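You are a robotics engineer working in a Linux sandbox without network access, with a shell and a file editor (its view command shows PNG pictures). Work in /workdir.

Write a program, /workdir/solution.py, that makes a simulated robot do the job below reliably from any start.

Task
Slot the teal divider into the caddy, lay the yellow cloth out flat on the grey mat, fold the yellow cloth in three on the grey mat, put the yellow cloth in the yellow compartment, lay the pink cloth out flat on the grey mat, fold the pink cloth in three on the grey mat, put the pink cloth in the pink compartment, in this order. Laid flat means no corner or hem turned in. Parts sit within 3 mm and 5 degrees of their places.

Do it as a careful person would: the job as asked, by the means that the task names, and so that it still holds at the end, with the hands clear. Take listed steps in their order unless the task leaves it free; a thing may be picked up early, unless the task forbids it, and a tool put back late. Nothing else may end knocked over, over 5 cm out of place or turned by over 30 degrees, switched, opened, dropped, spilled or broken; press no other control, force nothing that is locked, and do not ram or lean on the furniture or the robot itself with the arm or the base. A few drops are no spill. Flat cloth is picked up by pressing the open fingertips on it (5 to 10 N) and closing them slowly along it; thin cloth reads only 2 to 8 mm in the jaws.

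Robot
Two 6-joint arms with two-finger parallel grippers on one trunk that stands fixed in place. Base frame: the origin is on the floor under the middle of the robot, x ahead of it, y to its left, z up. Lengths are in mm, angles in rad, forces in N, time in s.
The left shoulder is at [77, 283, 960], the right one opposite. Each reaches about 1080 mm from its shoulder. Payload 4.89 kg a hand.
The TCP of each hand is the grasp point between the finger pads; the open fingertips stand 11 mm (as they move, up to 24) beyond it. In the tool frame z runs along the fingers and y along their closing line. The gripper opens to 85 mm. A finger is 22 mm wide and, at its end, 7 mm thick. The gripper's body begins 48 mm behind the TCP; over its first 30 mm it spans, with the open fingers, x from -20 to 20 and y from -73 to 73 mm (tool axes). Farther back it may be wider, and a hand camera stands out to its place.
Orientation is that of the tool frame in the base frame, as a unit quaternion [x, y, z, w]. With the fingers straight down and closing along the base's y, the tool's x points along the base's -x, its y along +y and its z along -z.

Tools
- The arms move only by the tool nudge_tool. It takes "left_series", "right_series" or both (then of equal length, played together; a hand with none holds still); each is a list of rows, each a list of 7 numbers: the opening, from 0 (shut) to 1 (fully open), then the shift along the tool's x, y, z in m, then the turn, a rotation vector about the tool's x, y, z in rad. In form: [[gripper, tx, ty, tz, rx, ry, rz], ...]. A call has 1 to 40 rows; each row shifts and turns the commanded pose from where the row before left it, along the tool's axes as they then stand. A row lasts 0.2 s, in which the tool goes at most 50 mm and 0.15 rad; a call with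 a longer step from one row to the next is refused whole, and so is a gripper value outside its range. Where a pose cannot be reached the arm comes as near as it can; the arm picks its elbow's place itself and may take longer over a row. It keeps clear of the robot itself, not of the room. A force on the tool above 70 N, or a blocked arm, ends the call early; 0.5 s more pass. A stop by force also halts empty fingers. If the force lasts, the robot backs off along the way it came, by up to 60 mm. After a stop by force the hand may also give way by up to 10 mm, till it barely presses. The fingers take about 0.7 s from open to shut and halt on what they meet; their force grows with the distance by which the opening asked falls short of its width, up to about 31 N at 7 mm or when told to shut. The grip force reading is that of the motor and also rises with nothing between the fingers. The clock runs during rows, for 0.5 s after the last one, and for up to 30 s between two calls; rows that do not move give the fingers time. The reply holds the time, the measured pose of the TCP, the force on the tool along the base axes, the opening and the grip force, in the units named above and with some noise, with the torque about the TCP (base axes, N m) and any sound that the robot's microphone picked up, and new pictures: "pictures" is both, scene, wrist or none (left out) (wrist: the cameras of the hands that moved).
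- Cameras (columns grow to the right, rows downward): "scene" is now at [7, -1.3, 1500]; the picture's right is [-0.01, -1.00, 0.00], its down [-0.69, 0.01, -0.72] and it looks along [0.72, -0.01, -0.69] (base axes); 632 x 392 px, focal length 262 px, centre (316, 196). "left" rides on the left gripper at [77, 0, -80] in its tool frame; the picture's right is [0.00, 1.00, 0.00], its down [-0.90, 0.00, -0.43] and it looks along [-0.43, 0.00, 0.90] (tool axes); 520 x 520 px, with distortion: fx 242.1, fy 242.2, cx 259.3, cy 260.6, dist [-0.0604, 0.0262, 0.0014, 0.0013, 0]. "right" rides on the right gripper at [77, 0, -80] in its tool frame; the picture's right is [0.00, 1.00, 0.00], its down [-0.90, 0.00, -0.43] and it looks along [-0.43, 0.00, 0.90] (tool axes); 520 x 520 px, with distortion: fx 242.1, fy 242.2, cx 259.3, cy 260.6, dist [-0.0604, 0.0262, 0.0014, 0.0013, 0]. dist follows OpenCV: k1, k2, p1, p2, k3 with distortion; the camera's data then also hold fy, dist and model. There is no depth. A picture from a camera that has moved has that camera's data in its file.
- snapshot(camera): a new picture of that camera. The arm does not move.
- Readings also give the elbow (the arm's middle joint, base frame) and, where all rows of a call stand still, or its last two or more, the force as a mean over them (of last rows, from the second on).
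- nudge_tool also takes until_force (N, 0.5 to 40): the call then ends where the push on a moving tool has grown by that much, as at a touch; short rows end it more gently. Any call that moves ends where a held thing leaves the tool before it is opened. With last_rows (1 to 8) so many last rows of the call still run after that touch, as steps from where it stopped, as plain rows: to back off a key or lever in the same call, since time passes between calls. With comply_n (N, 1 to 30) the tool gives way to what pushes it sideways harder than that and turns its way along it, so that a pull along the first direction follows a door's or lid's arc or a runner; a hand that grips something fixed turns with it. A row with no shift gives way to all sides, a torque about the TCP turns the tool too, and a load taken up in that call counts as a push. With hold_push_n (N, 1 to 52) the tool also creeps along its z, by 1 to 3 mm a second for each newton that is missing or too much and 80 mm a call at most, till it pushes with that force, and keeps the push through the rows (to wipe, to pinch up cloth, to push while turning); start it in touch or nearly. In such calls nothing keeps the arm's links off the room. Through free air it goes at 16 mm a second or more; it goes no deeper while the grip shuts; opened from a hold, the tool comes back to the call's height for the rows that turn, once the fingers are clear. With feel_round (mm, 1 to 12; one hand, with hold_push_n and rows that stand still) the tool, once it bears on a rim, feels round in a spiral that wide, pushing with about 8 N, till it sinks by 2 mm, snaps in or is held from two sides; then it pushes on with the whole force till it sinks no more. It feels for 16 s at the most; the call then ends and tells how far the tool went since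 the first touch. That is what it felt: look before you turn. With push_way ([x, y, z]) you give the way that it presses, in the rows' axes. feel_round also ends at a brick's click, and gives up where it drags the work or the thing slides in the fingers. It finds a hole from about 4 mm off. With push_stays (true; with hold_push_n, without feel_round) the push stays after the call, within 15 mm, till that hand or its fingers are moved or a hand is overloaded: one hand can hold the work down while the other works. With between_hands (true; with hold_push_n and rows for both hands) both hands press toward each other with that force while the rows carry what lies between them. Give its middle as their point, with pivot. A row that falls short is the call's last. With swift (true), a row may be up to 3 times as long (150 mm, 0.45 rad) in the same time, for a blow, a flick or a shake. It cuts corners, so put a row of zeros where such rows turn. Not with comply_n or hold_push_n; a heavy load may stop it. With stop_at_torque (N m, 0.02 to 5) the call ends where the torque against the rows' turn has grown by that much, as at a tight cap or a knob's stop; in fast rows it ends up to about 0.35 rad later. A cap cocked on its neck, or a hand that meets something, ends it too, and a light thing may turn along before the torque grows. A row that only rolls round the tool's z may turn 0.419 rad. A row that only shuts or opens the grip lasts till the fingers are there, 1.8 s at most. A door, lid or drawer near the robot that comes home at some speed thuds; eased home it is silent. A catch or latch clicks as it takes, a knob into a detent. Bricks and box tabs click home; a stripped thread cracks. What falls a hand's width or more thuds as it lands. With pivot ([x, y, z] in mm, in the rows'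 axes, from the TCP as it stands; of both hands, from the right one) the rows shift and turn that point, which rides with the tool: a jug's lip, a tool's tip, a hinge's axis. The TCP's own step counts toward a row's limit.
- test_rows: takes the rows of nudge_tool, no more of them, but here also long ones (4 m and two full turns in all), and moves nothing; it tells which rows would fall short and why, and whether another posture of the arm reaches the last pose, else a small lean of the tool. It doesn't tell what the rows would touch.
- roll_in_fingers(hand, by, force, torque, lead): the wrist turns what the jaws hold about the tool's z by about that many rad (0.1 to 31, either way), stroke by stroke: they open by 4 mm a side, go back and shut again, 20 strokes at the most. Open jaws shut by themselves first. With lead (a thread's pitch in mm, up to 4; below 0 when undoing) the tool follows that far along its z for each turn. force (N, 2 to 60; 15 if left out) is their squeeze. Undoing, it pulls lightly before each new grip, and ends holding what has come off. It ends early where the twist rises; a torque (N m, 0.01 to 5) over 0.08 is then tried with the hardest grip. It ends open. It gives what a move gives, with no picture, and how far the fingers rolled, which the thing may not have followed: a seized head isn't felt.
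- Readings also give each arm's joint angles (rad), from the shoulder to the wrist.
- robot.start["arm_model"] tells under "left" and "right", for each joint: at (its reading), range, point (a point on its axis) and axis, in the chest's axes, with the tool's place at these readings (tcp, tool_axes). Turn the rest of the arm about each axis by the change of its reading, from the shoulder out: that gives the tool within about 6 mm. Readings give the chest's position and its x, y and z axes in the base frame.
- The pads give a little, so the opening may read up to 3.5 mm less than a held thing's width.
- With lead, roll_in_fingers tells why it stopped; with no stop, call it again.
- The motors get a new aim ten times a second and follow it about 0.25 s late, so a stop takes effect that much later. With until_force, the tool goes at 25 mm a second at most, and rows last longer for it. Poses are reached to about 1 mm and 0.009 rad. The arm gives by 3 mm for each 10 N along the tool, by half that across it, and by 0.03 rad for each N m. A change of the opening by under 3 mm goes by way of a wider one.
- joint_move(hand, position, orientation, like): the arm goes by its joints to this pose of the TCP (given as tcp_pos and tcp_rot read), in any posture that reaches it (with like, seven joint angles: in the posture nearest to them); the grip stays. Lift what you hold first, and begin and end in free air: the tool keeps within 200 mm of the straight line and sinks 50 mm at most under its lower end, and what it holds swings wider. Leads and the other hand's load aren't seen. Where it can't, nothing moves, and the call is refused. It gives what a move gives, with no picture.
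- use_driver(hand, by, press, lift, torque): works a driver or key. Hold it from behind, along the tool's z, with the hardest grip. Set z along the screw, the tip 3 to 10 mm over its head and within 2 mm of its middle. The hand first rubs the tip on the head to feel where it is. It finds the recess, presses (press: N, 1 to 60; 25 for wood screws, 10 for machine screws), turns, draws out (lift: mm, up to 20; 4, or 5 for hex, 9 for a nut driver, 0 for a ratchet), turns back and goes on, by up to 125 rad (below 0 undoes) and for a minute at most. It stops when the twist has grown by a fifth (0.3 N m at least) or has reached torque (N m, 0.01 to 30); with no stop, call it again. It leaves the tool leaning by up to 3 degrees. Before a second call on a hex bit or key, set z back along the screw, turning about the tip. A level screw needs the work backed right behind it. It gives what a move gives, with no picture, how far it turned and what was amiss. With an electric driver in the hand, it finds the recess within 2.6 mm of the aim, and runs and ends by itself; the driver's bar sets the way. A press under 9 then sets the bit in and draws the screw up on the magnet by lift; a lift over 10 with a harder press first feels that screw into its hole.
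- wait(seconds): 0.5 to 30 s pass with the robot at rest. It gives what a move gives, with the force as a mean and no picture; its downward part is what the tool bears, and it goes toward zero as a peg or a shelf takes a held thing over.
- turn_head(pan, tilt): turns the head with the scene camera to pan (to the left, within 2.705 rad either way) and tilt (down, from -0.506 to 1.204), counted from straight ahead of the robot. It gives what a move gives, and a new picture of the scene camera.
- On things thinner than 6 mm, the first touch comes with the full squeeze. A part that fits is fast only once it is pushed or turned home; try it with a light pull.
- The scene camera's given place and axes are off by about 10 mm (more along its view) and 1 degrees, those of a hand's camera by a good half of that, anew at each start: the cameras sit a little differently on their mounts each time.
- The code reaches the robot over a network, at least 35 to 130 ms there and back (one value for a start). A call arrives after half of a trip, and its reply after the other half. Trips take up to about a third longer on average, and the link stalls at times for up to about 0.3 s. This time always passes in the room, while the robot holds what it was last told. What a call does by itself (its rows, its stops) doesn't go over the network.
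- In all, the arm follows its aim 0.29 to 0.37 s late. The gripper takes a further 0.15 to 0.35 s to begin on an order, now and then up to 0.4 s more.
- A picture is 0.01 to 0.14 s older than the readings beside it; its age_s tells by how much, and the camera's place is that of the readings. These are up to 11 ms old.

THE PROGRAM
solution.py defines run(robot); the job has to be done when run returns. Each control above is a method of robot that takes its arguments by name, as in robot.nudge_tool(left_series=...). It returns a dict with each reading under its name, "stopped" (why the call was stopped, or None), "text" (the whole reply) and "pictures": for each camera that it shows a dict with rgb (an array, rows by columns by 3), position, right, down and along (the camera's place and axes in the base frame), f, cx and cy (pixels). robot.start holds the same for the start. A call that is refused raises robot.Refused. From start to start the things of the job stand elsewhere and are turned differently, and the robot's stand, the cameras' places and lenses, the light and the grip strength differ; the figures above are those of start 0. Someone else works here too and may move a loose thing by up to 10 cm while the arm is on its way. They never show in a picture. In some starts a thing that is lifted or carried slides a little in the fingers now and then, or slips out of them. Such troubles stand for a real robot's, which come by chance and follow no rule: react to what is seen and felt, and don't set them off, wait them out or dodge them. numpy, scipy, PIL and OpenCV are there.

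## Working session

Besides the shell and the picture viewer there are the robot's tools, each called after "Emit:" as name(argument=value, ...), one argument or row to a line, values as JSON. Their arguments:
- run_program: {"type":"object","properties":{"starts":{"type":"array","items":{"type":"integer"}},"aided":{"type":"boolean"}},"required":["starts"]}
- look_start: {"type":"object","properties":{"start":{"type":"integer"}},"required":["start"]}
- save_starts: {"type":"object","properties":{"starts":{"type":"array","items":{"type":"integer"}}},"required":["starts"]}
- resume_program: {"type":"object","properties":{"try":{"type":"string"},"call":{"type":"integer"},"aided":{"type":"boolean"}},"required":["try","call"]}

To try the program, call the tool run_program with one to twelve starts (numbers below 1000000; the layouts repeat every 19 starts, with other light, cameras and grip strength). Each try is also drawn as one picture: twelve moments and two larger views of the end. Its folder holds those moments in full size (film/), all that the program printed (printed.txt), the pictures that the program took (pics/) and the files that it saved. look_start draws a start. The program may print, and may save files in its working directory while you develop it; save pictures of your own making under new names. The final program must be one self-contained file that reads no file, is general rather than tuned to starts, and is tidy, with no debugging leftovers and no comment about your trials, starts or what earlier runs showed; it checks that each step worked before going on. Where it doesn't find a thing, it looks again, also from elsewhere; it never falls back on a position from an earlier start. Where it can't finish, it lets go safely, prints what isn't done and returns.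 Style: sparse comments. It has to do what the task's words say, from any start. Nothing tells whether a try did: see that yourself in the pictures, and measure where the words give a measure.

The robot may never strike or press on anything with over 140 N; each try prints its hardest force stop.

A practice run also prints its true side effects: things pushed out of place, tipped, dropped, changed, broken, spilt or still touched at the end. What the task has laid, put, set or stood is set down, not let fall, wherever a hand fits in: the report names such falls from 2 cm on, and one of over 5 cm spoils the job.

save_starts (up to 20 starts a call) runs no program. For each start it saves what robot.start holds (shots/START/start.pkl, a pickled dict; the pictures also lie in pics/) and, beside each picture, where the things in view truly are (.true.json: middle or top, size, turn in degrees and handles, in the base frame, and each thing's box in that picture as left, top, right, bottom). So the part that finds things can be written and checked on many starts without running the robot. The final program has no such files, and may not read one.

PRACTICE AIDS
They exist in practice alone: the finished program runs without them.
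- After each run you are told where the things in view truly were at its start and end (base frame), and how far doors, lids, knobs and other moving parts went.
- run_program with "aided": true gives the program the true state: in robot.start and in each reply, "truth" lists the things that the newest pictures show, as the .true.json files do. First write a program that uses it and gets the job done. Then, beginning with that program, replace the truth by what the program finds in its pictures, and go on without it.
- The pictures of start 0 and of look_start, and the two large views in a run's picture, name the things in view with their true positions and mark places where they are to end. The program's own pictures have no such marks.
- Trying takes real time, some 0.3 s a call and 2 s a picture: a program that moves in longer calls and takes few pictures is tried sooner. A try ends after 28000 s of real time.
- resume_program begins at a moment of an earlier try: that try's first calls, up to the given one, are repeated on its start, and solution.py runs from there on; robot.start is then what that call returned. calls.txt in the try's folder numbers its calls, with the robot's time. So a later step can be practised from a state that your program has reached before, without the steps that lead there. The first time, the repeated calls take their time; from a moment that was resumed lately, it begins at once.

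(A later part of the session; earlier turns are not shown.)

Emit:
run_program(
  starts=[12,40,44,55,60,65,66,67,68,72,75,77],
  aided=true,
)

```text
start 12: the program ran to its end; ended at 104 s after 63 calls; force stops 0; side effects: none; picture: runs/022_start12/film.png
truly, at the start (base frame, mm): caddy divider middle [958.0, 84.0, 768.0], turned -84.0 degrees; yellow cloth middle [685.0, 377.0, 756.0]; grey mat top [710.0, 75.0, 742.0], turned -90.0 degrees; yellow compartment top [715.0, -185.0, 745.0], turned -90.0 degrees; pink cloth middle [859.0, 370.0, 757.0]; pink compartment top [715.0, -315.0, 745.0], turned -90.0 degrees; cloth caddy middle [715.0, -250.0, 760.0], turned -90.0 degrees; wash tub middle [774.0, 375.0, 757.0], turned -93.0 degrees; tin middle [665.0, 570.0, 749.0], turned -78.0 degrees; ring cutter middle [765.0, 570.0, 750.0], turned -90.0 degrees; pink box right front ear middle [639.0, 668.0, 741.0], turned to -0.0 degrees (shut 90.0, open 0.0)
truly, at the end (base frame, mm): caddy divider middle [719.0, -250.0, 767.0], turned 0.0 degrees; yellow cloth middle [685.0, 377.0, 756.0]; grey mat top [710.0, 75.0, 742.0], turned -90.0 degrees; yellow compartment top [720.0, -185.0, 745.0], turned -90.0 degrees; pink cloth middle [859.0, 370.0, 757.0]; pink compartment top [720.0, -315.0, 745.0], turned -90.0 degrees; cloth caddy middle [720.0, -250.0, 760.0], turned -90.0 degrees; divider rest middle [969.0, 83.0, 749.0], turned -84.0 degrees; folded teal t-shirt middle [646.0, -656.0, 770.0], turned -89.0 degrees; folded teal t-shirt middle [643.0, -665.0, 750.0], turned -91.0 degrees
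truly, parts that move: pink box right front ear turns from 90 (shut) to 0 (open) degrees: -0 at the start, -0 to -0 on the way, -0 at the end

start 40: the program ran to its end; ended at 103 s after 63 calls; force stops 0; side effects: none; picture: runs/022_start40/film.png
truly, at the start (base frame, mm): caddy divider middle [1006.0, -160.0, 768.0], turned -91.0 degrees; yellow cloth middle [709.0, 200.0, 756.0]; grey mat top [760.0, -125.0, 742.0], turned -90.0 degrees; yellow compartment top [765.0, -385.0, 745.0], turned -90.0 degrees; pink cloth middle [883.0, 183.0, 757.0]; pink compartment top [765.0, -515.0, 745.0], turned -90.0 degrees; cloth caddy middle [765.0, -450.0, 760.0], turned -90.0 degrees; tin middle [715.0, 370.0, 749.0], turned -78.0 degrees; wash tub middle [798.0, 193.0, 757.0], turned -96.0 degrees; ring cutter middle [815.0, 370.0, 750.0], turned -90.0 degrees; pink box right front ear middle [689.0, 468.0, 741.0], turned to -0.0 degrees (shut 90.0, open 0.0); pink box right side middle [791.0, 468.0, 741.0], turned to 0.0 degrees (shut 90.0, open 0.0)
truly, at the end (base frame, mm): caddy divider middle [768.0, -451.0, 767.0], turned 0.0 degrees; grey mat top [760.0, -125.0, 742.0], turned -90.0 degrees; yellow compartment top [769.0, -387.0, 745.0], turned -90.0 degrees; pink cloth middle [883.0, 183.0, 757.0]; pink compartment top [769.0, -517.0, 745.0], turned -90.0 degrees; cloth caddy middle [769.0, -452.0, 760.0], turned -90.0 degrees; divider rest middle [1016.0, -162.0, 749.0], turned -91.0 degrees; folded teal t-shirt middle [696.0, -856.0, 770.0], turned -89.0 degrees; folded teal t-shirt middle [693.0, -865.0, 750.0], turned -91.0 degrees
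truly, parts that move: pink box right front ear turns from 90 (shut) to 0 (open) degrees: -0 at the start, -0 to -0 on the way, -0 at the end; pink box right side turns from 90 (shut) to 0 (open) degrees: 0 at the start, 0 to 0 on the way, 0 at the end; pink box inner wall turns from 90 (shut) to 0 (open) degrees: -0 at the start, -0 to -0 on the way, -0 at the end; pink box wall top turns from 90 (shut) to 0 (open) degrees: -0 at the start, -0 to -0 on the way, -0 at the end; pink box front wall turns from 90 (shut) to 0 (open) degrees: -0 at the start, -0 to -0 on the way, -0 at the end; pink box left front ear turns from 90 (shut) to 0 (open) degrees: -0 at the start, -0 to -0 on the way, -0 at the end

start 44: the program ran to its end; ended at 103 s after 63 calls; force stops 0; side effects: none; picture: runs/022_start44/film.png
truly, at the start (base frame, mm): caddy divider middle [908.0, -57.0, 768.0], turned -78.0 degrees; yellow cloth middle [661.0, 314.0, 756.0]; grey mat top [660.0, -25.0, 742.0], turned -90.0 degrees; yellow compartment top [665.0, -285.0, 745.0], turned -90.0 degrees; pink cloth middle [831.0, 275.0, 757.0]; pink compartment top [665.0, -415.0, 745.0], turned -90.0 degrees; cloth caddy middle [665.0, -350.0, 760.0], turned -90.0 degrees; tin middle [615.0, 470.0, 749.0], turned -78.0 degrees; wash tub middle [748.0, 296.0, 757.0], turned -104.0 degrees; ring cutter middle [715.0, 470.0, 750.0], turned -90.0 degrees; pink box right front ear middle [589.0, 568.0, 741.0], turned to -0.0 degrees (shut 90.0, open 0.0); pink box right side middle [691.0, 568.0, 741.0], turned to 0.0 degrees (shut 90.0, open 0.0)
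truly, at the end (base frame, mm): caddy divider middle [667.0, -350.0, 767.0], turned 0.0 degrees; yellow cloth middle [661.0, 314.0, 756.0]; grey mat top [660.0, -25.0, 742.0], turned -90.0 degrees; yellow compartment top [667.0, -285.0, 745.0], turned -90.0 degrees; pink cloth middle [831.0, 275.0, 757.0]; pink compartment top [667.0, -415.0, 745.0], turned -90.0 degrees; cloth caddy middle [667.0, -350.0, 760.0], turned -90.0 degrees; divider rest middle [907.0, -58.0, 749.0], turned -78.0 degrees; folded teal t-shirt middle [596.0, -756.0, 770.0], turned -89.0 degrees; folded teal t-shirt middle [593.0, -765.0, 750.0], turned -91.0 degrees
truly, parts that move: pink box right front ear turns from 90 (shut) to 0 (open) degrees: -0 at the start, -0 to -0 on the way, -0 at the end; pink box right side turns from 90 (shut) to 0 (open) degrees: 0 at the start, 0 to 0 on the way, 0 at the end; pink box inner wall turns from 90 (shut) to 0 (open) degrees: -0 at the start, -0 to -0 on the way, -0 at the end; pink box wall top turns from 90 (shut) to 0 (open) degrees: -0 at the start, -0 to -0 on the way, -0 at the end; pink box front wall turns from 90 (shut) to 0 (open) degrees: -0 at the start, -0 to -0 on the way, -0 at the end

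start 55: the program ran to its end; ended at 159 s after 107 calls; force stops 0; side effects: none; picture: runs/022_start55/film.png
truly, at the start (base frame, mm): caddy divider middle [1010.0, -75.0, 768.0], turned -112.0 degrees; yellow cloth middle [702.0, 311.0, 756.0]; grey mat top [760.0, 25.0, 742.0], turned -90.0 degrees; yellow compartment top [765.0, -235.0, 745.0], turned -90.0 degrees; pink cloth middle [876.0, 313.0, 757.0]; pink compartment top [765.0, -365.0, 745.0], turned -90.0 degrees; wash tub middle [791.0, 314.0, 757.0], turned -90.0 degrees; tin middle [715.0, 520.0, 749.0], turned -78.0 degrees; cloth caddy middle [765.0, -300.0, 760.0], turned -90.0 degrees; ring cutter middle [815.0, 520.0, 750.0], turned -90.0 degrees; pink box right front ear middle [689.0, 618.0, 741.0], turned to -0.0 degrees (shut 90.0, open 0.0)
truly, at the end (base frame, mm): caddy divider middle [775.0, -304.0, 767.0], turned -1.0 degrees; yellow cloth middle [702.0, 311.0, 756.0]; grey mat top [760.0, 25.0, 742.0], turned -90.0 degrees; yellow compartment top [775.0, -239.0, 745.0], turned -91.0 degrees; pink cloth middle [876.0, 313.0, 757.0]; pink compartment top [773.0, -369.0, 745.0], turned -91.0 degrees; cloth caddy middle [774.0, -304.0, 760.0], turned -91.0 degrees; divider rest middle [1014.0, -77.0, 749.0], turned -112.0 degrees; folded teal t-shirt middle [696.0, -706.0, 770.0], turned -89.0 degrees; folded teal t-shirt middle [693.0, -715.0, 750.0], turned -91.0 degrees
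truly, parts that move: pink box right front ear turns from 90 (shut) to 0 (open) degrees: -0 at the start, -0 to -0 on the way, -0 at the end; pink box inner wall turns from 90 (shut) to 0 (open) degrees: -0 at the start, -0 to -0 on the way, -0 at the end

start 60: the program ran to its end; ended at 199 s after 133 calls; force stops 0; side effects: none; picture: runs/022_start60/film.png
truly, at the start (base frame, mm): caddy divider middle [925.0, 15.0, 768.0], turned -93.0 degrees; yellow cloth middle [708.0, 301.0, 756.0]; grey mat top [710.0, 25.0, 742.0], turned -90.0 degrees; yellow compartment top [715.0, -235.0, 745.0], turned -90.0 degrees; pink cloth middle [883.0, 308.0, 757.0]; pink compartment top [715.0, -365.0, 745.0], turned -90.0 degrees; cloth caddy middle [715.0, -300.0, 760.0], turned -90.0 degrees; wash tub middle [797.0, 307.0, 757.0], turned -89.0 degrees; tin middle [665.0, 520.0, 749.0], turned -78.0 degrees; ring cutter middle [765.0, 520.0, 750.0], turned -90.0 degrees; pink box right front ear middle [639.0, 618.0, 741.0], turned to -0.0 degrees (shut 90.0, open 0.0)
truly, at the end (base frame, mm): caddy divider middle [735.0, -295.0, 767.0], turned 0.0 degrees; yellow cloth middle [708.0, 301.0, 756.0]; grey mat top [710.0, 25.0, 742.0], turned -90.0 degrees; yellow compartment top [734.0, -230.0, 745.0], turned -90.0 degrees; pink cloth middle [883.0, 308.0, 757.0]; pink compartment top [734.0, -360.0, 745.0], turned -90.0 degrees; cloth caddy middle [734.0, -295.0, 760.0], turned -90.0 degrees; divider rest middle [924.0, 15.0, 749.0], turned -93.0 degrees; folded teal t-shirt middle [646.0, -706.0, 770.0], turned -89.0 degrees; folded teal t-shirt middle [643.0, -715.0, 750.0], turned -91.0 degrees
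truly, parts that move: pink box right front ear turns from 90 (shut) to 0 (open) degrees: -0 at the start, -0 to -0 on the way, -0 at the end; pink box inner wall turns from 90 (shut) to 0 (open) degrees: -0 at the start, -0 to -0 on the way, -0 at the end; pink box right side turns from 90 (shut) to 0 (open) degrees: 0 at the start, 0 to 0 on the way, 0 at the end; pink box wall top turns from 90 (shut) to 0 (open) degrees: -0 at the start, -0 to -0 on the way, -0 at the end

start 65: the program ran to its end; ended at 124 s after 78 calls; force stops 0; side effects: none; picture: runs/022_start65/film.png
truly, at the start (base frame, mm): caddy divider middle [850.0, -88.0, 768.0], turned -95.0 degrees; yellow cloth middle [639.0, 259.0, 756.0]; grey mat top [610.0, -75.0, 742.0], turned -90.0 degrees; yellow compartment top [615.0, -335.0, 745.0], turned -90.0 degrees; pink cloth middle [810.0, 223.0, 757.0]; pink compartment top [615.0, -465.0, 745.0], turned -90.0 degrees; wash tub middle [726.0, 243.0, 757.0], turned -103.0 degrees; ring cutter middle [665.0, 420.0, 750.0], turned -90.0 degrees; tin middle [565.0, 420.0, 749.0], turned -78.0 degrees; pink box right back ear middle [743.0, 518.0, 741.0], turned to 0.0 degrees (shut 90.0, open 0.0); pink box right side middle [641.0, 518.0, 741.0], turned to 0.0 degrees (shut 90.0, open 0.0); pink box right front ear middle [539.0, 518.0, 741.0], turned to -0.0 degrees (shut 90.0, open 0.0); pink box right lid wing middle [843.0, 529.0, 741.0], turned to 0.0 degrees (shut 90.0, open 0.0); cloth caddy middle [615.0, -400.0, 760.0], turned -90.0 degrees; pink box back wall middle [743.0, 630.0, 741.0], turned to -0.0 degrees (shut 90.0, open 0.0); pink box middle [641.0, 630.0, 741.0], turned -90.0 degrees
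truly, at the end (base frame, mm): caddy divider middle [618.0, -402.0, 767.0], turned 0.0 degrees; yellow cloth middle [639.0, 259.0, 756.0]; grey mat top [610.0, -75.0, 742.0], turned -90.0 degrees; yellow compartment top [618.0, -337.0, 745.0], turned -90.0 degrees; pink cloth middle [810.0, 223.0, 757.0]; pink compartment top [618.0, -467.0, 745.0], turned -90.0 degrees; cloth caddy middle [618.0, -402.0, 760.0], turned -90.0 degrees; divider rest middle [850.0, -88.0, 749.0], turned -95.0 degrees; folded teal t-shirt middle [546.0, -806.0, 770.0], turned -89.0 degrees; folded teal t-shirt middle [543.0, -815.0, 750.0], turned -91.0 degrees
truly, parts that move: pink box right back ear turns from 90 (shut) to 0 (open) degrees: 0 at the start, 0 to 0 on the way, 0 at the end; pink box right side turns from 90 (shut) to 0 (open) degrees: 0 at the start, 0 to 0 on the way, 0 at the end; pink box right front ear turns from 90 (shut) to 0 (open) degrees: -0 at the start, -0 to -0 on the way, -0 at the end; pink box right lid wing turns from 90 (shut) to 0 (open) degrees: 0 at the start, 0 to 0 on the way, 0 at the end; pink box back wall turns from 90 (shut) to 0 (open) degrees: -0 at the start, -0 to -0 on the way, -0 at the end; pink box inner wall turns from 90 (shut) to 0 (open) degrees: -0 at the start, -0 to -0 on the way, -0 at the end; pink box wall top turns from 90 (shut) to 0 (open) degrees: -0 at the start, -0 to -0 on the way, -0 at the end; pink box front wall turns from 90 (shut) to 0 (open) degrees: -0 at the start, -0 to -0 on the way, -0 at the end

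start 66: the program ran to its end; ended at 107 s after 63 calls; force stops 0; side effects: none; picture: runs/022_start66/film.png
truly, at the start (base frame, mm): caddy divider middle [967.0, -86.0, 768.0], turned -112.0 degrees; yellow cloth middle [661.0, 268.0, 756.0]; grey mat top [710.0, -25.0, 742.0], turned -90.0 degrees; yellow compartment top [715.0, -285.0, 745.0], turned -90.0 degrees; pink cloth middle [835.0, 283.0, 757.0]; pink compartment top [715.0, -415.0, 745.0], turned -90.0 degrees; wash tub middle [750.0, 277.0, 757.0], turned -86.0 degrees; tin middle [665.0, 470.0, 749.0], turned -78.0 degrees; ring cutter middle [765.0, 470.0, 750.0], turned -90.0 degrees; cloth caddy middle [715.0, -350.0, 760.0], turned -90.0 degrees; pink box right side middle [741.0, 568.0, 741.0], turned to 0.0 degrees (shut 90.0, open 0.0); pink box right front ear middle [639.0, 568.0, 741.0], turned to -0.0 degrees (shut 90.0, open 0.0); pink box right back ear middle [843.0, 568.0, 741.0], turned to 0.0 degrees (shut 90.0, open 0.0); pink box middle [741.0, 680.0, 741.0], turned -90.0 degrees; pink box front wall middle [640.0, 680.0, 741.0], turned to -0.0 degrees (shut 90.0, open 0.0); pink box right lid wing middle [943.0, 579.0, 741.0], turned to 0.0 degrees (shut 90.0, open 0.0)
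truly, at the end (base frame, mm): caddy divider middle [718.0, -350.0, 767.0], turned 0.0 degrees; yellow cloth middle [661.0, 268.0, 756.0]; grey mat top [710.0, -25.0, 742.0], turned -90.0 degrees; yellow compartment top [719.0, -285.0, 745.0], turned -90.0 degrees; pink cloth middle [835.0, 283.0, 757.0]; pink compartment top [719.0, -415.0, 745.0], turned -90.0 degrees; cloth caddy middle [719.0, -350.0, 760.0], turned -90.0 degrees; divider rest middle [969.0, -87.0, 749.0], turned -112.0 degrees; folded teal t-shirt middle [646.0, -756.0, 770.0], turned -89.0 degrees; folded teal t-shirt middle [643.0, -765.0, 750.0], turned -91.0 degrees
truly, parts that move: pink box right side turns from 90 (shut) to 0 (open) degrees: 0 at the start, 0 to 0 on the way, 0 at the end; pink box right front ear turns from 90 (shut) to 0 (open) degrees: -0 at the start, -0 to -0 on the way, -0 at the end; pink box right back ear turns from 90 (shut) to 0 (open) degrees: 0 at the start, 0 to 0 on the way, 0 at the end; pink box front wall turns from 90 (shut) to 0 (open) degrees: -0 at the start, -0 to -0 on the way, -0 at the end; pink box right lid wing turns from 90 (shut) to 0 (open) degrees: 0 at the start, 0 to 0 on the way, 0 at the end; pink box inner wall turns from 90 (shut) to 0 (open) degrees: -0 at the start, -0 to -0 on the way, -0 at the end; pink box wall top turns from 90 (shut) to 0 (open) degrees: -0 at the start, -0 to -0 on the way, -0 at the end

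start 67: the program ran to its end; ended at 109 s after 64 calls; force stops 0; side effects: none; picture: runs/022_start67/film.png
truly, at the start (base frame, mm): caddy divider middle [891.0, 35.0, 768.0], turned -101.0 degrees; yellow cloth middle [673.0, 321.0, 756.0]; grey mat top [660.0, 25.0, 742.0], turned -90.0 degrees; yellow compartment top [665.0, -235.0, 745.0], turned -90.0 degrees; pink cloth middle [847.0, 313.0, 757.0]; pink compartment top [665.0, -365.0, 745.0], turned -90.0 degrees; wash tub middle [762.0, 319.0, 757.0], turned -93.0 degrees; tin middle [615.0, 520.0, 749.0], turned -78.0 degrees; cloth caddy middle [665.0, -300.0, 760.0], turned -90.0 degrees; ring cutter middle [715.0, 520.0, 750.0], turned -90.0 degrees; pink box right front ear middle [589.0, 618.0, 741.0], turned to -0.0 degrees (shut 90.0, open 0.0)
truly, at the end (base frame, mm): caddy divider middle [668.0, -299.0, 767.0], turned 0.0 degrees; yellow cloth middle [673.0, 321.0, 756.0]; grey mat top [660.0, 25.0, 742.0], turned -90.0 degrees; yellow compartment top [669.0, -234.0, 745.0], turned -90.0 degrees; pink cloth middle [847.0, 313.0, 757.0]; pink compartment top [669.0, -364.0, 745.0], turned -90.0 degrees; cloth caddy middle [669.0, -299.0, 760.0], turned -90.0 degrees; divider rest middle [890.0, 35.0, 749.0], turned -101.0 degrees; folded teal t-shirt middle [596.0, -705.0, 770.0], turned -89.0 degrees; folded teal t-shirt middle [593.0, -715.0, 750.0], turned -91.0 degrees
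truly, parts that move: pink box right front ear turns from 90 (shut) to 0 (open) degrees: -0 at the start, -0 to -0 on the way, -0 at the end; pink box right side turns from 90 (shut) to 0 (open) degrees: 0 at the start, 0 to 0 on the way, 0 at the end; pink box inner wall turns from 90 (shut) to 0 (open) degrees: -0 at the start, -0 to -0 on the way, -0 at the end; pink box wall top turns from 90 (shut) to 0 (open) degrees: -0 at the start, -0 to -0 on the way, -0 at the end; pink box front wall turns from 90 (shut) to 0 (open) degrees: -0 at the start, -0 to -0 on the way, -0 at the end

start 68: the program ran to its end; ended at 97 s after 63 calls; force stops 0; side effects: none; picture: runs/022_start68/film.png
truly, at the start (base frame, mm): caddy divider middle [878.0, 23.0, 768.0], turned -84.0 degrees; yellow cloth middle [614.0, 315.0, 756.0]; grey mat top [660.0, 25.0, 742.0], turned -90.0 degrees; yellow compartment top [665.0, -235.0, 745.0], turned -90.0 degrees; pink cloth middle [789.0, 315.0, 757.0]; pink compartment top [665.0, -365.0, 745.0], turned -90.0 degrees; wash tub middle [703.0, 317.0, 757.0], turned -91.0 degrees; tin middle [615.0, 520.0, 749.0], turned -78.0 degrees; cloth caddy middle [665.0, -300.0, 760.0], turned -90.0 degrees; ring cutter middle [715.0, 520.0, 750.0], turned -90.0 degrees; pink box right front ear middle [589.0, 618.0, 741.0], turned to -0.0 degrees (shut 90.0, open 0.0); pink box right side middle [691.0, 618.0, 741.0], turned to 0.0 degrees (shut 90.0, open 0.0); pink box right back ear middle [793.0, 618.0, 741.0], turned to 0.0 degrees (shut 90.0, open 0.0)
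truly, at the end (base frame, mm): caddy divider middle [666.0, -299.0, 767.0], turned 0.0 degrees; yellow cloth middle [614.0, 315.0, 756.0]; grey mat top [660.0, 25.0, 742.0], turned -90.0 degrees; yellow compartment top [666.0, -234.0, 745.0], turned -90.0 degrees; pink cloth middle [789.0, 315.0, 757.0]; pink compartment top [666.0, -364.0, 745.0], turned -90.0 degrees; cloth caddy middle [666.0, -299.0, 760.0], turned -90.0 degrees; divider rest middle [878.0, 23.0, 749.0], turned -84.0 degrees; folded teal t-shirt middle [596.0, -706.0, 770.0], turned -89.0 degrees; folded teal t-shirt middle [593.0, -715.0, 750.0], turned -91.0 degrees
truly, parts that move: pink box right front ear turns from 90 (shut) to 0 (open) degrees: -0 at the start, -0 to -0 on the way, -0 at the end; pink box right side turns from 90 (shut) to 0 (open) degrees: 0 at the start, 0 to 0 on the way, 0 at the end; pink box right back ear turns from 90 (shut) to 0 (open) degrees: 0 at the start, 0 to 0 on the way, 0 at the end; pink box inner wall turns from 90 (shut) to 0 (open) degrees: -0 at the start, -0 to -0 on the way, -0 at the end; pink box wall top turns from 90 (shut) to 0 (open) degrees: -0 at the start, -0 to -0 on the way, -0 at the end; pink box front wall turns from 90 (shut) to 0 (open) degrees: -0 at the start, -0 to -0 on the way, -0 at the end

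start 72: the program ran to its end; ended at 106 s after 65 calls; force stops 0; side effects: none; picture: runs/022_start72/film.png
truly, at the start (base frame, mm): caddy divider middle [924.0, -5.0, 768.0], turned -90.0 degrees; yellow cloth middle [599.0, 382.0, 756.0]; grey mat top [660.0, 75.0, 742.0], turned -90.0 degrees; yellow compartment top [665.0, -185.0, 745.0], turned -90.0 degrees; pink cloth middle [774.0, 379.0, 757.0]; pink compartment top [665.0, -315.0, 745.0], turned -90.0 degrees; wash tub middle [688.0, 382.0, 757.0], turned -92.0 degrees; tin middle [615.0, 570.0, 749.0], turned -78.0 degrees; folded teal t-shirt middle [596.0, -656.0, 770.0], turned -89.0 degrees; ring cutter middle [715.0, 570.0, 750.0], turned -90.0 degrees; folded teal t-shirt middle [593.0, -665.0, 750.0], turned -91.0 degrees
truly, at the end (base frame, mm): caddy divider middle [669.0, -250.0, 767.0], turned 0.0 degrees; yellow cloth middle [599.0, 382.0, 756.0]; grey mat top [660.0, 75.0, 742.0], turned -90.0 degrees; yellow compartment top [670.0, -185.0, 745.0], turned -90.0 degrees; pink cloth middle [774.0, 379.0, 757.0]; pink compartment top [669.0, -315.0, 745.0], turned -90.0 degrees; cloth caddy middle [670.0, -250.0, 760.0], turned -90.0 degrees; divider rest middle [924.0, -5.0, 749.0], turned -90.0 degrees; folded teal t-shirt middle [596.0, -656.0, 770.0], turned -89.0 degrees; folded teal t-shirt middle [593.0, -665.0, 750.0], turned -91.0 degrees
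truly, parts that move: pink box right front ear turns from 90 (shut) to 0 (open) degrees: -0 at the start, -0 to -0 on the way, -0 at the end; pink box right side turns from 90 (shut) to 0 (open) degrees: 0 at the start, 0 to 0 on the way, 0 at the end

start 75: the program ran to its end; ended at 117 s after 74 calls; force stops 0; side effects: none; picture: runs/022_start75/film.png
truly, at the start (base frame, mm): caddy divider middle [883.0, -155.0, 768.0], turned -99.0 degrees; yellow cloth middle [690.0, 202.0, 756.0]; grey mat top [660.0, -75.0, 742.0], turned -90.0 degrees; yellow compartment top [665.0, -335.0, 745.0], turned -90.0 degrees; pink cloth middle [864.0, 209.0, 757.0]; pink compartment top [665.0, -465.0, 745.0], turned -90.0 degrees; wash tub middle [779.0, 208.0, 757.0], turned -88.0 degrees; cloth caddy middle [665.0, -400.0, 760.0], turned -90.0 degrees; tin middle [615.0, 420.0, 749.0], turned -78.0 degrees; ring cutter middle [715.0, 420.0, 750.0], turned -90.0 degrees
truly, at the end (base frame, mm): caddy divider middle [670.0, -402.0, 767.0], turned 0.0 degrees; yellow cloth middle [690.0, 202.0, 756.0]; grey mat top [660.0, -75.0, 742.0], turned -90.0 degrees; yellow compartment top [669.0, -337.0, 745.0], turned -90.0 degrees; pink cloth middle [864.0, 209.0, 757.0]; pink compartment top [669.0, -467.0, 745.0], turned -90.0 degrees; cloth caddy middle [669.0, -402.0, 760.0], turned -90.0 degrees; divider rest middle [880.0, -155.0, 749.0], turned -99.0 degrees; folded teal t-shirt middle [596.0, -805.0, 770.0], turned -89.0 degrees; folded teal t-shirt middle [593.0, -815.0, 750.0], turned -91.0 degrees
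truly, parts that move: pink box right front ear turns from 90 (shut) to 0 (open) degrees: -0 at the start, -0 to -0 on the way, -0 at the end; pink box inner wall turns from 90 (shut) to 0 (open) degrees: -0 at the start, -0 to -0 on the way, -0 at the end; pink box wall top turns from 90 (shut) to 0 (open) degrees: -0 at the start, -0 to -0 on the way, -0 at the end; pink box front wall turns from 90 (shut) to 0 (open) degrees: -0 at the start, -0 to -0 on the way, -0 at the end; pink box right side turns from 90 (shut) to 0 (open) degrees: 0 at the start, 0 to 0 on the way, 0 at the end; pink box right back ear turns from 90 (shut) to 0 (open) degrees: 0 at the start, 0 to 0 on the way, 0 at the end; pink box left front ear turns from 90 (shut) to 0 (open) degrees: -0 at the start, -0 to -0 on the way, -0 at the end

start 77: the program ran to its end; ended at 101 s after 63 calls; force stops 0; side effects: none; picture: runs/022_start77/film.png
truly, at the start (base frame, mm): caddy divider middle [904.0, -158.0, 768.0], turned -101.0 degrees; yellow cloth middle [596.0, 238.0, 756.0]; grey mat top [660.0, -75.0, 742.0], turned -90.0 degrees; yellow compartment top [665.0, -335.0, 745.0], turned -90.0 degrees; pink cloth middle [769.0, 218.0, 757.0]; pink compartment top [665.0, -465.0, 745.0], turned -90.0 degrees; wash tub middle [685.0, 230.0, 757.0], turned -97.0 degrees; tin middle [615.0, 420.0, 749.0], turned -78.0 degrees; ring cutter middle [715.0, 420.0, 750.0], turned -90.0 degrees; cloth caddy middle [665.0, -400.0, 760.0], turned -90.0 degrees; pink box right side middle [691.0, 518.0, 741.0], turned to 0.0 degrees (shut 90.0, open 0.0); pink box right front ear middle [589.0, 518.0, 741.0], turned to -0.0 degrees (shut 90.0, open 0.0); pink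 box right back ear middle [793.0, 518.0, 741.0], turned to 0.0 degrees (shut 90.0, open 0.0); divider rest middle [904.0, -158.0, 749.0], turned -101.0 degrees; pink box middle [691.0, 630.0, 741.0], turned -90.0 degrees; pink box front wall middle [590.0, 630.0, 741.0], turned to -0.0 degrees (shut 90.0, open 0.0)
truly, at the end (base frame, mm): caddy divider middle [669.0, -401.0, 767.0], turned 0.0 degrees; yellow cloth middle [596.0, 238.0, 756.0]; grey mat top [660.0, -75.0, 742.0], turned -90.0 degrees; yellow compartment top [668.0, -336.0, 745.0], turned -90.0 degrees; pink cloth middle [769.0, 218.0, 757.0]; pink compartment top [667.0, -466.0, 745.0], turned -90.0 degrees; cloth caddy middle [668.0, -401.0, 760.0], turned -90.0 degrees; divider rest middle [905.0, -158.0, 749.0], turned -101.0 degrees; folded teal t-shirt middle [596.0, -806.0, 770.0], turned -89.0 degrees; folded teal t-shirt middle [593.0, -815.0, 750.0], turned -91.0 degrees
truly, parts that move: pink box right side turns from 90 (shut) to 0 (open) degrees: 0 at the start, 0 to 0 on the way, 0 at the end; pink box right front ear turns from 90 (shut) to 0 (open) degrees: -0 at the start, -0 to -0 on the way, -0 at the end; pink box right back ear turns from 90 (shut) to 0 (open) degrees: 0 at the start, 0 to 0 on the way, 0 at the end; pink box front wall turns from 90 (shut) to 0 (open) degrees: -0 at the start, -0 to -0 on the way, -0 at the end; pink box inner wall turns from 90 (shut) to 0 (open) degrees: -0 at the start, -0 to -0 on the way, -0 at the end; pink box wall top turns from 90 (shut) to 0 (open) degrees: -0 at the start, -0 to -0 on the way, -0 at the end
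```

```bash
cd /workdir; for s in 55 60; do echo == $s; grep -vE "calib|stopped|standing| seen " runs/022_start$s/log.txt | sed "s/caddy divide/D/; s/cloth caddy/C/" | cut -c1-190; done; for s in 65 75; do echo == $s;  grep -vE "calib|stopped|standing|fit_caddy" runs/022_start$s/log.txt | sed "s/caddy divide/D/; s/cloth caddy/C/" | cut -c1-190; done; grep -h head runs/022*/log.txt
```

```text
== 55
   0.0 VARIANT 17
  33.2 head [-0.28  0.61  0.  ]
  42.7   fit_caddy [ 766.05 -300.78    0.23  148.68    8.87] 0.1 [60, 20, 15, 55, 20, 20]
  44.1   fit_caddy [ 766.33 -300.52    0.23  148.85    8.84] 0.07 [60, 20, 20, 53, 20, 12]
  61.9 closed 4.6 [-0.08  0.09  0.13] [-0.01, 0.0, 0.01]
  68.4   fit_caddy [ 765.65 -300.64    0.22  149.      8.93] 0.05 [33, 17, 38, 20]
  74.6     lag [-0.3  -1.26  3.11] [-0.17  0.62  0.02] [('D', [-6.2, 0.7], 801.0, 0.0), ('C', [-1.2, -3.3], 760.0, -91.0), ('divider rest', [248.7, 222.7], 749.0, -112.0)]
  83.4     lag [-1.27 -0.41 -1.07] [0.16 1.73 0.56] [('D', [-0.2, -0.4], 808.0, 0.0), ('C', [1.8, -3.4], 760.0, -91.0), ('divider rest', [248.7, 222.7], 749.0, -112.0)]
  83.4 far [ 9.67 -0.26] [-0.2 -1.2  1.5] [-0.03, -0.25, -0.04]
  86.0   fit_caddy [ 769.35 -304.66   -0.89  149.      8.9 ] 0.1 [37, 17, 43, 20]
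  88.2   fit_caddy [ 769.52 -304.6    -0.76  148.7     8.83] 0.09 [50, 20, 16, 39, 17]
  90.5   fit_caddy [ 769.78 -304.86   -0.89  148.68    8.86] 0.07 [51, 18, 58, 20, 20]
  92.7   fit_caddy [ 769.45 -304.55   -0.7   149.      8.91] 0.08 [34, 17, 37, 20]
  96.2     lag [ 0.02 -2.07  2.19] [1.03 0.36 0.05] [('D', [-1.7, 0.7], 820.0, -1.0), ('C', [-1.7, 0.7], 760.0, -91.0), ('divider rest', [241.0, 231.2], 749.0, -112.0)]
 104.9     lag [-1.34  0.03  1.68] [ 0.37  1.41 -0.04] [('D', [-1.6, -2.3], 804.0, 0.0), ('C', [-1.7, 0.7], 760.0, -91.0), ('divider rest', [241.0, 231.2], 749.0, -112.0)]
 104.9 far [ 8.58 -6.78] [-0.1  0.7  0.3] [0.06, -0.05, 0.08]
 106.5 wall [-3.   1.2  0.2] [0.04, 0.08, 0.06]
 106.5     lag [-0.76  1.37  1.59] [-0.37  0.27  0.76] [('D', [2.4, -3.2], 803.0, -1.0), ('C', [0.4, -0.3], 760.0, -91.0), ('divider rest', [241.0, 231.2], 749.0, -112.0)]
 115.1     lag [0.32 0.29 1.52] [0.44 0.06 0.51] [('D', [1.4, -1.3], 796.0, -1.0), ('C', [1.4, -1.3], 760.0, -91.0), ('divider rest', [241.0, 231.2], 749.0, -112.0)]
 115.1 near [-9.4  -5.83] [-0.7  3.   0.3] [0.11, -0.05, -0.1]
 119.9 down [ 1.09  0.49 -3.09] [4.13 0.31 9.32] [0.01, 0.06, -0.07]
 122.9 seated? None
 122.9     lag [ 1.81 -0.73 -0.21] [1.18 0.92 0.95] [('D', [1.4, -1.3], 767.0, -1.0), ('C', [1.4, -1.3], 760.0, -91.0), ('divider rest', [241.0, 231.2], 749.0, -112.0)]
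 125.5   fit_caddy [ 771.69 -306.02   -1.13  149.      8.88] 0.07 [32, 18, 40, 20]
 128.3     lag [ 1.46 -0.27  1.46] [0.86 0.36 0.74] [('D', [-3.6, -1.3], 820.0, -1.0), ('C', [1.4, -1.3], 760.0, -91.0), ('divider rest', [241.0, 231.2], 749.0, -112.0)]
 137.1     lag [ 3.43 -0.24  3.14] [0.96 1.1  1.05] [('D', [-0.6, -0.3], 803.0, -1.0), ('C', [1.3, 0.7], 760.0, -91.0), ('divider rest', [241.0, 231.2], 749.0, -112.0)]
 137.1 far [ 6.41 -8.07] [ 0.1  0.5 -0.9] [0.0, -0.01, 0.01]
 138.6 wall [-3.8  0.5  0.2] [0.02, 0.04, -0.01]
 138.6     lag [ 3.59 -0.4   2.91] [ 0.94 -0.46  1.05] [('D', [3.4, -0.2], 801.0, -1.0), ('C', [1.3, 0.7], 760.0, -91.0), ('divider rest', [241.0, 231.2], 749.0, -112.0)]
 147.2     lag [0. 0. 0.] [0. 0. 0.] [('D', [3.3, 0.8], 795.0, -1.0), ('C', [2.3, 0.8], 760.0, -91.0), ('divider rest', [241.0, 231.2], 749.0, -112.0)]
 147.2 near [-10.28  -9.09] [-1.1  0.2 -0.8] [0.01, -0.02, 0.01]
 151.9 down [ 1.4   0.42 -3.13] [4.13 0.38 9.23] [-0.01, 0.18, -0.02]
 153.8 seated? (array([-1.49,  0.02, -2.53]), np.float64(-0.004249322475531864))
 153.8     lag [ 1.1  -0.57 -0.07] [-0.21 -0.28  0.41] [('D', [5.3, 0.8], 767.0, -1.0), ('C', [4.3, 0.8], 760.0, -91.0), ('divider rest', [241.0, 231.2], 749.0, -112.0)]
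 158.6 seated? (array([-1.78,  0.03, -2.53]), np.float64(-0.00400477332417012))
 158.6     lag [ 0.2 -0.2  0.3] [-0.   -0.29 -0.  ] [('D', [5.3, 0.8], 767.0, -1.0), ('C', [4.3, 0.8], 760.0, -91.0), ('divider rest', [241.0, 231.2], 749.0, -112.0)]
 158.6 seated True
== 60
   0.0 VARIANT 3
  34.0 head [-0.56  1.27 -0.04]
  43.0   fit_caddy [ 715.31 -299.21    0.01  148.6     8.83] 0.09 [60, 20, 10, 51, 20, 20]
  44.4   fit_caddy [ 715.19 -298.94    0.03  148.79    8.83] 0.07 [60, 20, 20, 49, 20, 11]
  62.1 closed 5.1 [ 0.13 -0.11 -0.07] [-0.03, -0.01, 0.03]
  68.0   fit_caddy [ 714.42 -299.14    0.03  149.      8.95] 0.06 [24, 18, 29, 20]
  73.6     lag [0.61 0.62 2.07] [ 0.29 -0.04 -0.02] [('D', [-3.2, -0.9], 816.0, 0.0), ('C', [-0.2, -0.9], 760.0, -90.0), ('divider rest', [208.9, 314.0], 749.0, -93.0)]
  82.7     lag [-0.37  1.14  4.2 ] [-0.29  1.13  0.2 ] [('D', [-0.2, -0.9], 802.0, 0.0), ('C', [-0.2, -0.9], 760.0, -90.0), ('divider rest', [208.9, 314.0], 749.0, -93.0)]
  82.7 far [ 6.98 -8.85] [-0.4 -0.8 -0.7] [0.0, 0.01, 0.07]
  84.2 wall [-3.7 -0.5  1.2] [-0.03, -0.05, -0.03]
  84.2     lag [0.9  0.44 2.75] [-0.   -0.01  0.11] [('D', [3.8, 0.1], 801.0, 0.0), ('C', [1.8, -0.9], 760.0, -90.0), ('divider rest', [208.9, 314.0], 749.0, -93.0)]
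  92.9     lag [-0.69  0.44  4.63] [ 0.29 -0.51  0.03] [('D', [5.8, 0.1], 792.0, 0.0), ('C', [4.8, 0.1], 760.0, -90.0), ('divider rest', [208.9, 314.0], 749.0, -93.0)]
  92.9 near [-10.39 -10.79] [-0.2  0.  -0.1] [-0.02, 0.02, -0.02]
  97.7 down [ 3.73 -1.44 -2.55] [3.14 0.06 9.28] [-0.02, 0.0, 0.0]
 101.0 seated? None
 101.0     lag [-0.53  1.44  0.15] [0.29 0.34 0.03] [('D', [4.8, -0.9], 767.0, 0.0), ('C', [4.8, 0.1], 760.0, -90.0), ('divider rest', [208.9, 314.0], 749.0, -93.0)]
 103.7   fit_caddy [ 719.69 -298.37   -0.05  149.      8.94] 0.07 [26, 17, 34, 20]
 105.3   fit_caddy [ 720.22 -298.01   -0.02  148.83    8.84] 0.1 [57, 20, 11, 43, 17]
 107.0   fit_caddy [ 720.12 -298.31   -0.01  148.6     8.83] 0.09 [51, 18, 55, 20, 20]
 108.6   fit_caddy [ 719.26 -298.58   -0.07  149.      8.93] 0.09 [27, 17, 35, 20]
 111.5     lag [1.58 0.66 2.61] [-0.    0.43  0.01] [('D', [-2.2, 0.2], 821.0, 0.0), ('C', [-0.2, -0.8], 760.0, -90.0), ('divider rest', [203.7, 313.2], 749.0, -93.0)]
 120.4     lag [0.45 2.41 4.52] [-0.12  0.77  0.62] [('D', [-0.2, -1.8], 802.0, 0.0), ('C', [-0.2, -0.8], 760.0, -90.0), ('divider rest', [203.7, 313.2], 749.0, -93.0)]
 120.4 far [ 6.93 -9.55] [ 0.   0.5 -0.5] [0.02, 0.01, 0.08]
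 122.1 wall [-2.7  0.8 -0.2] [0.0, 0.06, 0.01]
 122.1     lag [1.48 1.41 5.35] [-0.13 -0.16  0.62] [('D', [3.8, -0.8], 799.0, 0.0), ('C', [1.8, -0.8], 760.0, -90.0), ('divider rest', [203.7, 313.2], 749.0, -93.0)]
 130.8     lag [0. 0. 0.] [0. 0. 0.] [('D', [5.8, -1.8], 792.0, 0.0), ('C', [4.8, -0.8], 760.0, -90.0), ('divider rest', [203.7, 313.2], 749.0, -93.0)]
 130.8 near [-10.4  -11.74] [-1.5  0.3 -1. ] [0.02, 0.01, 0.02]
 135.3 down [ 2.9   0.09 -2.86] [ 3.41 -2.78  9.53] [-0.02, 0.01, 0.02]
 138.5 seated? None
 138.5     lag [ 0.1  -0.09  0.06] [0.36 0.41 0.17] [('D', [4.8, 1.2], 767.0, 0.0), ('C', [3.8, 0.2], 760.0, -90.0), ('divider rest', [203.7, 313.2], 749.0, -93.0)]
 141.2   fit_caddy [ 724.32 -296.29   -0.15  149.      8.92] 0.09 [26, 18, 35, 20]
 142.8   fit_caddy [ 724.99 -296.16   -0.11  148.66    8.82] 0.11 [57, 20, 12, 45, 17]
 144.3   fit_caddy [ 724.64 -296.53   -0.13  148.66    8.83] 0.09 [51, 17, 57, 20, 20]
 145.9   fit_caddy [ 724.61 -296.35   -0.18  149.      8.9 ] 0.09 [27, 18, 36, 20]
 149.0     lag [0.83 0.23 1.34] [-0.29  0.13 -0.24] [('D', [-0.8, 0.3], 823.0, 0.0), ('C', [-0.8, -0.7], 760.0, -90.0), ('divider rest', [198.5, 311.8], 749.0, -93.0)]
 157.9     lag [ 0.55 -1.    4.45] [0.62 1.02 0.41] [('D', [-0.8, 1.3], 801.0, -1.0), ('C', [0.2, -0.7], 760.0, -90.0), ('divider rest', [198.5, 311.8], 749.0, -93.0)]
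 157.9 far [ 4.95 -9.27] [ 0.5 -1.4 -0.7] [-0.02, -0.01, -0.14]
 159.8 wall [-3.6 -1.1  1.1] [0.01, -0.01, -0.05]
 159.8     lag [ 0.67 -0.91  5.67] [0.53 0.02 0.13] [('D', [5.2, 1.4], 798.0, 0.0), ('C', [3.2, -0.6], 760.0, -90.0), ('divider rest', [198.5, 311.8], 749.0, -93.0)]
 168.5     lag [ 1.26 -0.91  4.38] [-0.73 -2.08  0.17] [('D', [5.2, 1.4], 791.0, 0.0), ('C', [3.2, -0.6], 760.0, -90.0), ('divider rest', [198.5, 311.8], 749.0, -93.0)]
 168.5 near [ -1.29 -22.11] [-2.9 -0.2  5.3] [0.03, 0.39, -0.06]
 170.3 wall [-0.1 -1.1 -1.2] [0.0, 0.0, 0.0]
 170.3     lag [0. 0. 0.] [0. 0. 0.] [('D', [5.2, 0.4], 798.0, 0.0), ('C', [4.2, -0.6], 760.0, -90.0), ('divider rest', [198.5, 311.8], 749.0, -93.0)]
 179.0     lag [-1.56  0.19 -0.48] [ 0.8  -2.26  0.13] [('D', [8.2, 0.4], 797.0, 0.0), ('C', [6.2, -0.6], 760.0, -90.0), ('divider rest', [198.5, 311.8], 749.0, -93.0)]
 179.0 near [ -0.51 -11.6 ] [-1.2  0.3  3.4] [0.02, 0.4, 0.06]
 180.8 wall [-2.6 -0.7  0. ] [0.02, 0.04, 0.0]
 180.8     lag [-1.06 -1.02  0.94] [ 0.89 -0.22  0.38] [('D', [9.2, 1.4], 802.0, 0.0), ('C', [7.2, -0.6], 760.0, -90.0), ('divider rest', [198.5, 311.8], 749.0, -93.0)]
 189.4     lag [-2.27 -0.82  2.14] [ 0.38 -0.51 -0.4 ] [('D', [10.2, 1.4], 794.0, 0.0), ('C', [9.2, 1.4], 760.0, -90.0), ('divider rest', [198.5, 311.8], 749.0, -93.0)]
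 189.4 near [-8.11 -9.77] [-0.6  0.5  0. ] [0.05, 0.01, 0.03]
 194.3 down [ 8.7   0.8  -2.34] [2.1  0.27 9.87] [0.01, 0.14, 0.0]
 195.3 seated? (array([ 1.81, -0.  , -3.46]), np.float64(0.0159451530608544))
 195.3     lag [-2.6  -0.61 -0.06] [ 0.09  0.18 -0.34] [('D', [10.2, 1.4], 767.0, 0.0), ('C', [9.2, 1.4], 760.0, -90.0), ('divider rest', [198.5, 311.8], 749.0, -93.0)]
 198.9 seated? (array([ 1.94, -0.  , -2.46]), np.float64(0.0018069341318558449))
 198.9     lag [-0.5  -2.31  2.44] [ 0.44 -0.7  -0.11] [('D', [10.2, 1.4], 767.0, 0.0), ('C', [9.2, 1.4], 760.0, -90.0), ('divider rest', [198.5, 311.8], 749.0, -93.0)]
 198.9 seated True
== 65
   0.0 VARIANT 8
  31.4 head [ 0.19 -1.13  0.1 ]
  59.5 closed 5.0 [ 0.11 -0.11 -0.07] [0.01, 0.01, -0.02]
  71.0 seen [ 1.39  0.01 -0.6 ] [1.71 0.01 0.  ] -10.03 298.27
  71.0     lag [-1.12 -0.28 -0.79] [-0.32  0.53 -0.1 ] [('D', [-0.9, 0.7], 821.0, 0.0), ('C', [0.1, 0.7], 760.0, -90.0), ('divider rest', [236.8, 311.4], 749.0, -95.0)]
  80.0 seen [1.74 0.01 0.03] [1.71 0.01 0.  ] -19.63 298.73
  80.0     lag [ 0.35  0.15 -0.34] [-0.63 -0.25  0.11] [('D', [-2.9, -0.3], 803.0, 0.0), ('C', [0.1, 0.7], 760.0, -90.0), ('divider rest', [236.8, 311.4], 749.0, -95.0)]
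  80.0 far [10.26 -9.39] [-0.2  0.4 -0.3] [-0.03, 0.01, 0.02]
  81.5 wall [ 0.2 -0.6 -0.8] [-0.04, -0.01, 0.0]
  81.5     lag [ 0.96  0.08 -0.64] [-0.63 -0.21  0.1 ] [('D', [1.1, -0.3], 801.0, 0.0), ('C', [0.1, 0.7], 760.0, -90.0), ('divider rest', [236.8, 311.4], 749.0, -95.0)]
  90.2 seen [1.79 0.01 0.15] [1.71 0.01 0.  ] -14.29 299.07
  90.2     lag [ 0.88  0.48 -1.89] [-0.01 -3.36  0.09] [('D', [2.1, -1.3], 796.0, 0.0), ('C', [0.1, 0.7], 760.0, -90.0), ('divider rest', [236.8, 311.4], 749.0, -95.0)]
  90.2 near [  0.31 -13.99] [-4.3  0.3  5.8] [-0.01, 0.55, 0.0]
  92.0 wall [-0.3  0.5 -0.3] [-0.03, -0.02, 0.0]
  92.0     lag [1.34 0.59 0.32] [-0.02  0.39 -0.21] [('D', [3.1, -1.4], 800.0, 0.0), ('C', [1.1, 0.7], 760.0, -90.0), ('divider rest', [236.8, 311.4], 749.0, -95.0)]
 100.7 seen [ 2.43  0.01 -0.12] [1.71 0.01 0.  ] -15.55 298.59
 100.7     lag [ 1.27  0.79 -1.65] [-0.29 -2.16 -0.21] [('D', [3.1, -1.4], 795.0, 0.0), ('C', [2.1, 0.7], 760.0, -90.0), ('divider rest', [236.8, 311.4], 749.0, -95.0)]
 100.7 near [  0.41 -15.15] [-1.1  0.2  2.3] [-0.01, 0.46, -0.01]
 102.5 wall [-0.2  0.1 -0.5] [-0.02, 0.01, -0.02]
 102.5     lag [1.34 0.49 0.15] [-0.61  0.35 -0.5 ] [('D', [4.1, -1.4], 801.0, 0.0), ('C', [2.1, 0.7], 760.0, -90.0), ('divider rest', [236.8, 311.4], 749.0, -95.0)]
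 111.1 seen [1.6  0.01 0.46] [1.71 0.01 0.  ] -1.53 298.18
 111.1     lag [1.57 0.79 0.53] [-0.28 -0.1  -0.51] [('D', [4.1, -1.4], 793.0, 0.0), ('C', [3.1, -1.4], 760.0, -90.0), ('divider rest', [236.8, 311.4], 749.0, -95.0)]
 111.1 near [-8.2  -9.73] [ 0.5 -0.8 -0.5] [-0.01, -0.04, -0.01]
 115.8 down [ 5.43 -0.95  0.93] [-1.23  0.53 10.25] [0.0, -0.38, -0.04]
 118.0 seen [-2.71 -0.01  0.31] [1.71 0.01 0.  ] 0.29 289.21
 118.0 seated? (array([-4.42, -0.02,  0.31]), np.float64(0.0009663914590970996))
 118.0     lag [1.67 0.98 0.17] [-0.28  0.36 -0.51] [('D', [3.1, -1.4], 767.0, 0.0), ('C', [3.1, -1.4], 760.0, -90.0), ('divider rest', [236.8, 311.4], 749.0, -95.0)]
 123.4 seen [-2.92 -0.02  0.7 ] [1.71 0.01 0.  ] 1.09 289.65
 123.4 seated? (array([-4.63, -0.02,  0.7 ]), np.float64(0.0036654974156960594))
 123.4     lag [1.37 2.08 0.67] [-0.29 -1.13 -0.21] [('D', [3.1, -1.4], 767.0, 0.0), ('C', [3.1, -1.4], 760.0, -90.0), ('divider rest', [236.8, 311.4], 749.0, -95.0)]
 123.4 seated True
== 75
   0.0 VARIANT 18
  33.7 head [-0.3   1.04 -0.04]
  60.0 closed 4.9 [-0.11 -0.02  0.81] [-0.02, -0.01, -0.01]
  72.7 seen [ 0.71  0.   -0.81] [0.92 0.   0.  ] -9.24 298.18
  72.7     lag [ 1.09 -1.48 -0.68] [-0.31  0.23 -0.03] [('D', [-3.1, 2.0], 821.0, 0.0), ('C', [-0.1, -0.0], 760.0, -90.0), ('divider rest', [215.4, 244.6], 749.0, -99.0)]
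  81.6 seen [ 0.89  0.   -0.02] [0.92 0.   0.  ] -17.69 298.85
  81.6     lag [-0.17  0.15 -1.2 ] [-0.32  0.15 -0.35] [('D', [-0.1, -1.0], 804.0, 0.0), ('C', [-0.1, -0.0], 760.0, -90.0), ('divider rest', [215.4, 244.6], 749.0, -99.0)]
  81.6 far [10.31 -7.39] [-0.1 -0.4 -0.6] [0.0, -0.02, 0.04]
  83.2 wall [-3.5 -1.4  0. ] [0.03, -0.04, 0.03]
  83.2     lag [ 1.31  0.06 -2.05] [-0.32 -0.43 -0.35] [('D', [3.9, -1.0], 802.0, 0.0), ('C', [1.9, -0.0], 760.0, -90.0), ('divider rest', [215.4, 244.6], 749.0, -99.0)]
  91.9 seen [1.17 0.   0.29] [0.92 0.   0.  ] -12.09 297.94
  91.9     lag [ 1.62 -0.24 -2.4 ] [-0.   -0.88  0.24] [('D', [3.9, -1.0], 796.0, 0.0), ('C', [1.9, -0.0], 760.0, -90.0), ('divider rest', [215.4, 244.6], 749.0, -99.0)]
  91.9 near [  0.06 -12.03] [-3.4 -0.3  4. ] [-0.01, 0.32, 0.05]
  93.7 wall [-2.1  0.8 -1.7] [0.04, 0.14, 0.09]
  93.7     lag [ 1.16  0.16 -1.32] [-0.3  -0.   -0.36] [('D', [4.9, -2.0], 802.0, 0.0), ('C', [2.9, -0.0], 760.0, -90.0), ('divider rest', [215.4, 244.6], 749.0, -99.0)]
 102.4 seen [0.92 0.   0.12] [0.92 0.   0.  ] -2.77 298.21
 102.4     lag [ 1.79  0.36 -1.5 ] [ 0.32 -1.05 -0.66] [('D', [4.9, -1.0], 795.0, 0.0), ('C', [3.9, -2.0], 760.0, -90.0), ('divider rest', [215.4, 244.6], 749.0, -99.0)]
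 102.4 near [-5.67 -8.44] [-0.8  0.5 -0.6] [-0.01, -0.01, -0.05]
 107.2 down [ 3.44 -0.95  1.12] [-2.16  0.26 10.06] [0.01, -0.04, -0.04]
 109.3 seen [-1.96 -0.    0.52] [0.92 0.   0.  ] 0.66 288.39
 109.3 seated? (array([-2.88, -0.01,  0.52]), np.float64(0.002212355436654758))
 109.3     lag [0.86 0.96 0.08] [ 0.01  0.04 -0.36] [('D', [4.9, -2.0], 767.0, 0.0), ('C', [3.9, -2.0], 760.0, -90.0), ('divider rest', [215.4, 244.6], 749.0, -99.0)]
 116.3 seen [-1.96 -0.    1.2 ] [0.92 0.   0.  ] 1.43 288.13
 116.3 seated? (array([-2.88, -0.01,  1.2 ]), np.float64(0.004793266048574918))
 116.3     lag [-0.1  0.  -0.1] [0. 0. 0.] [('D', [4.9, -2.0], 767.0, 0.0), ('C', [3.9, -2.0], 760.0, -90.0), ('divider rest', [215.4, 244.6], 749.0, -99.0)]
 116.3 seated True
  34.1 head [-0.3   0.09 -0.02]
  34.1 head [-1.38  0.14  0.16]
  33.9 head [-0.58  0.31 -0.  ]
  33.2 head [-0.28  0.61  0.  ]
  34.0 head [-0.56  1.27 -0.04]
  31.4 head [ 0.19 -1.13  0.1 ]
  36.0 head [-0.47  0.76 -0.01]
  36.7 head [-0.9   0.71 -0.07]
  34.1 head [-0.11 -0.15  0.01]
  34.4 head [-0.71 -0.8  -0.01]
  33.7 head [-0.3   1.04 -0.04]
  34.0 head [-0.81  1.66 -0.04]
```

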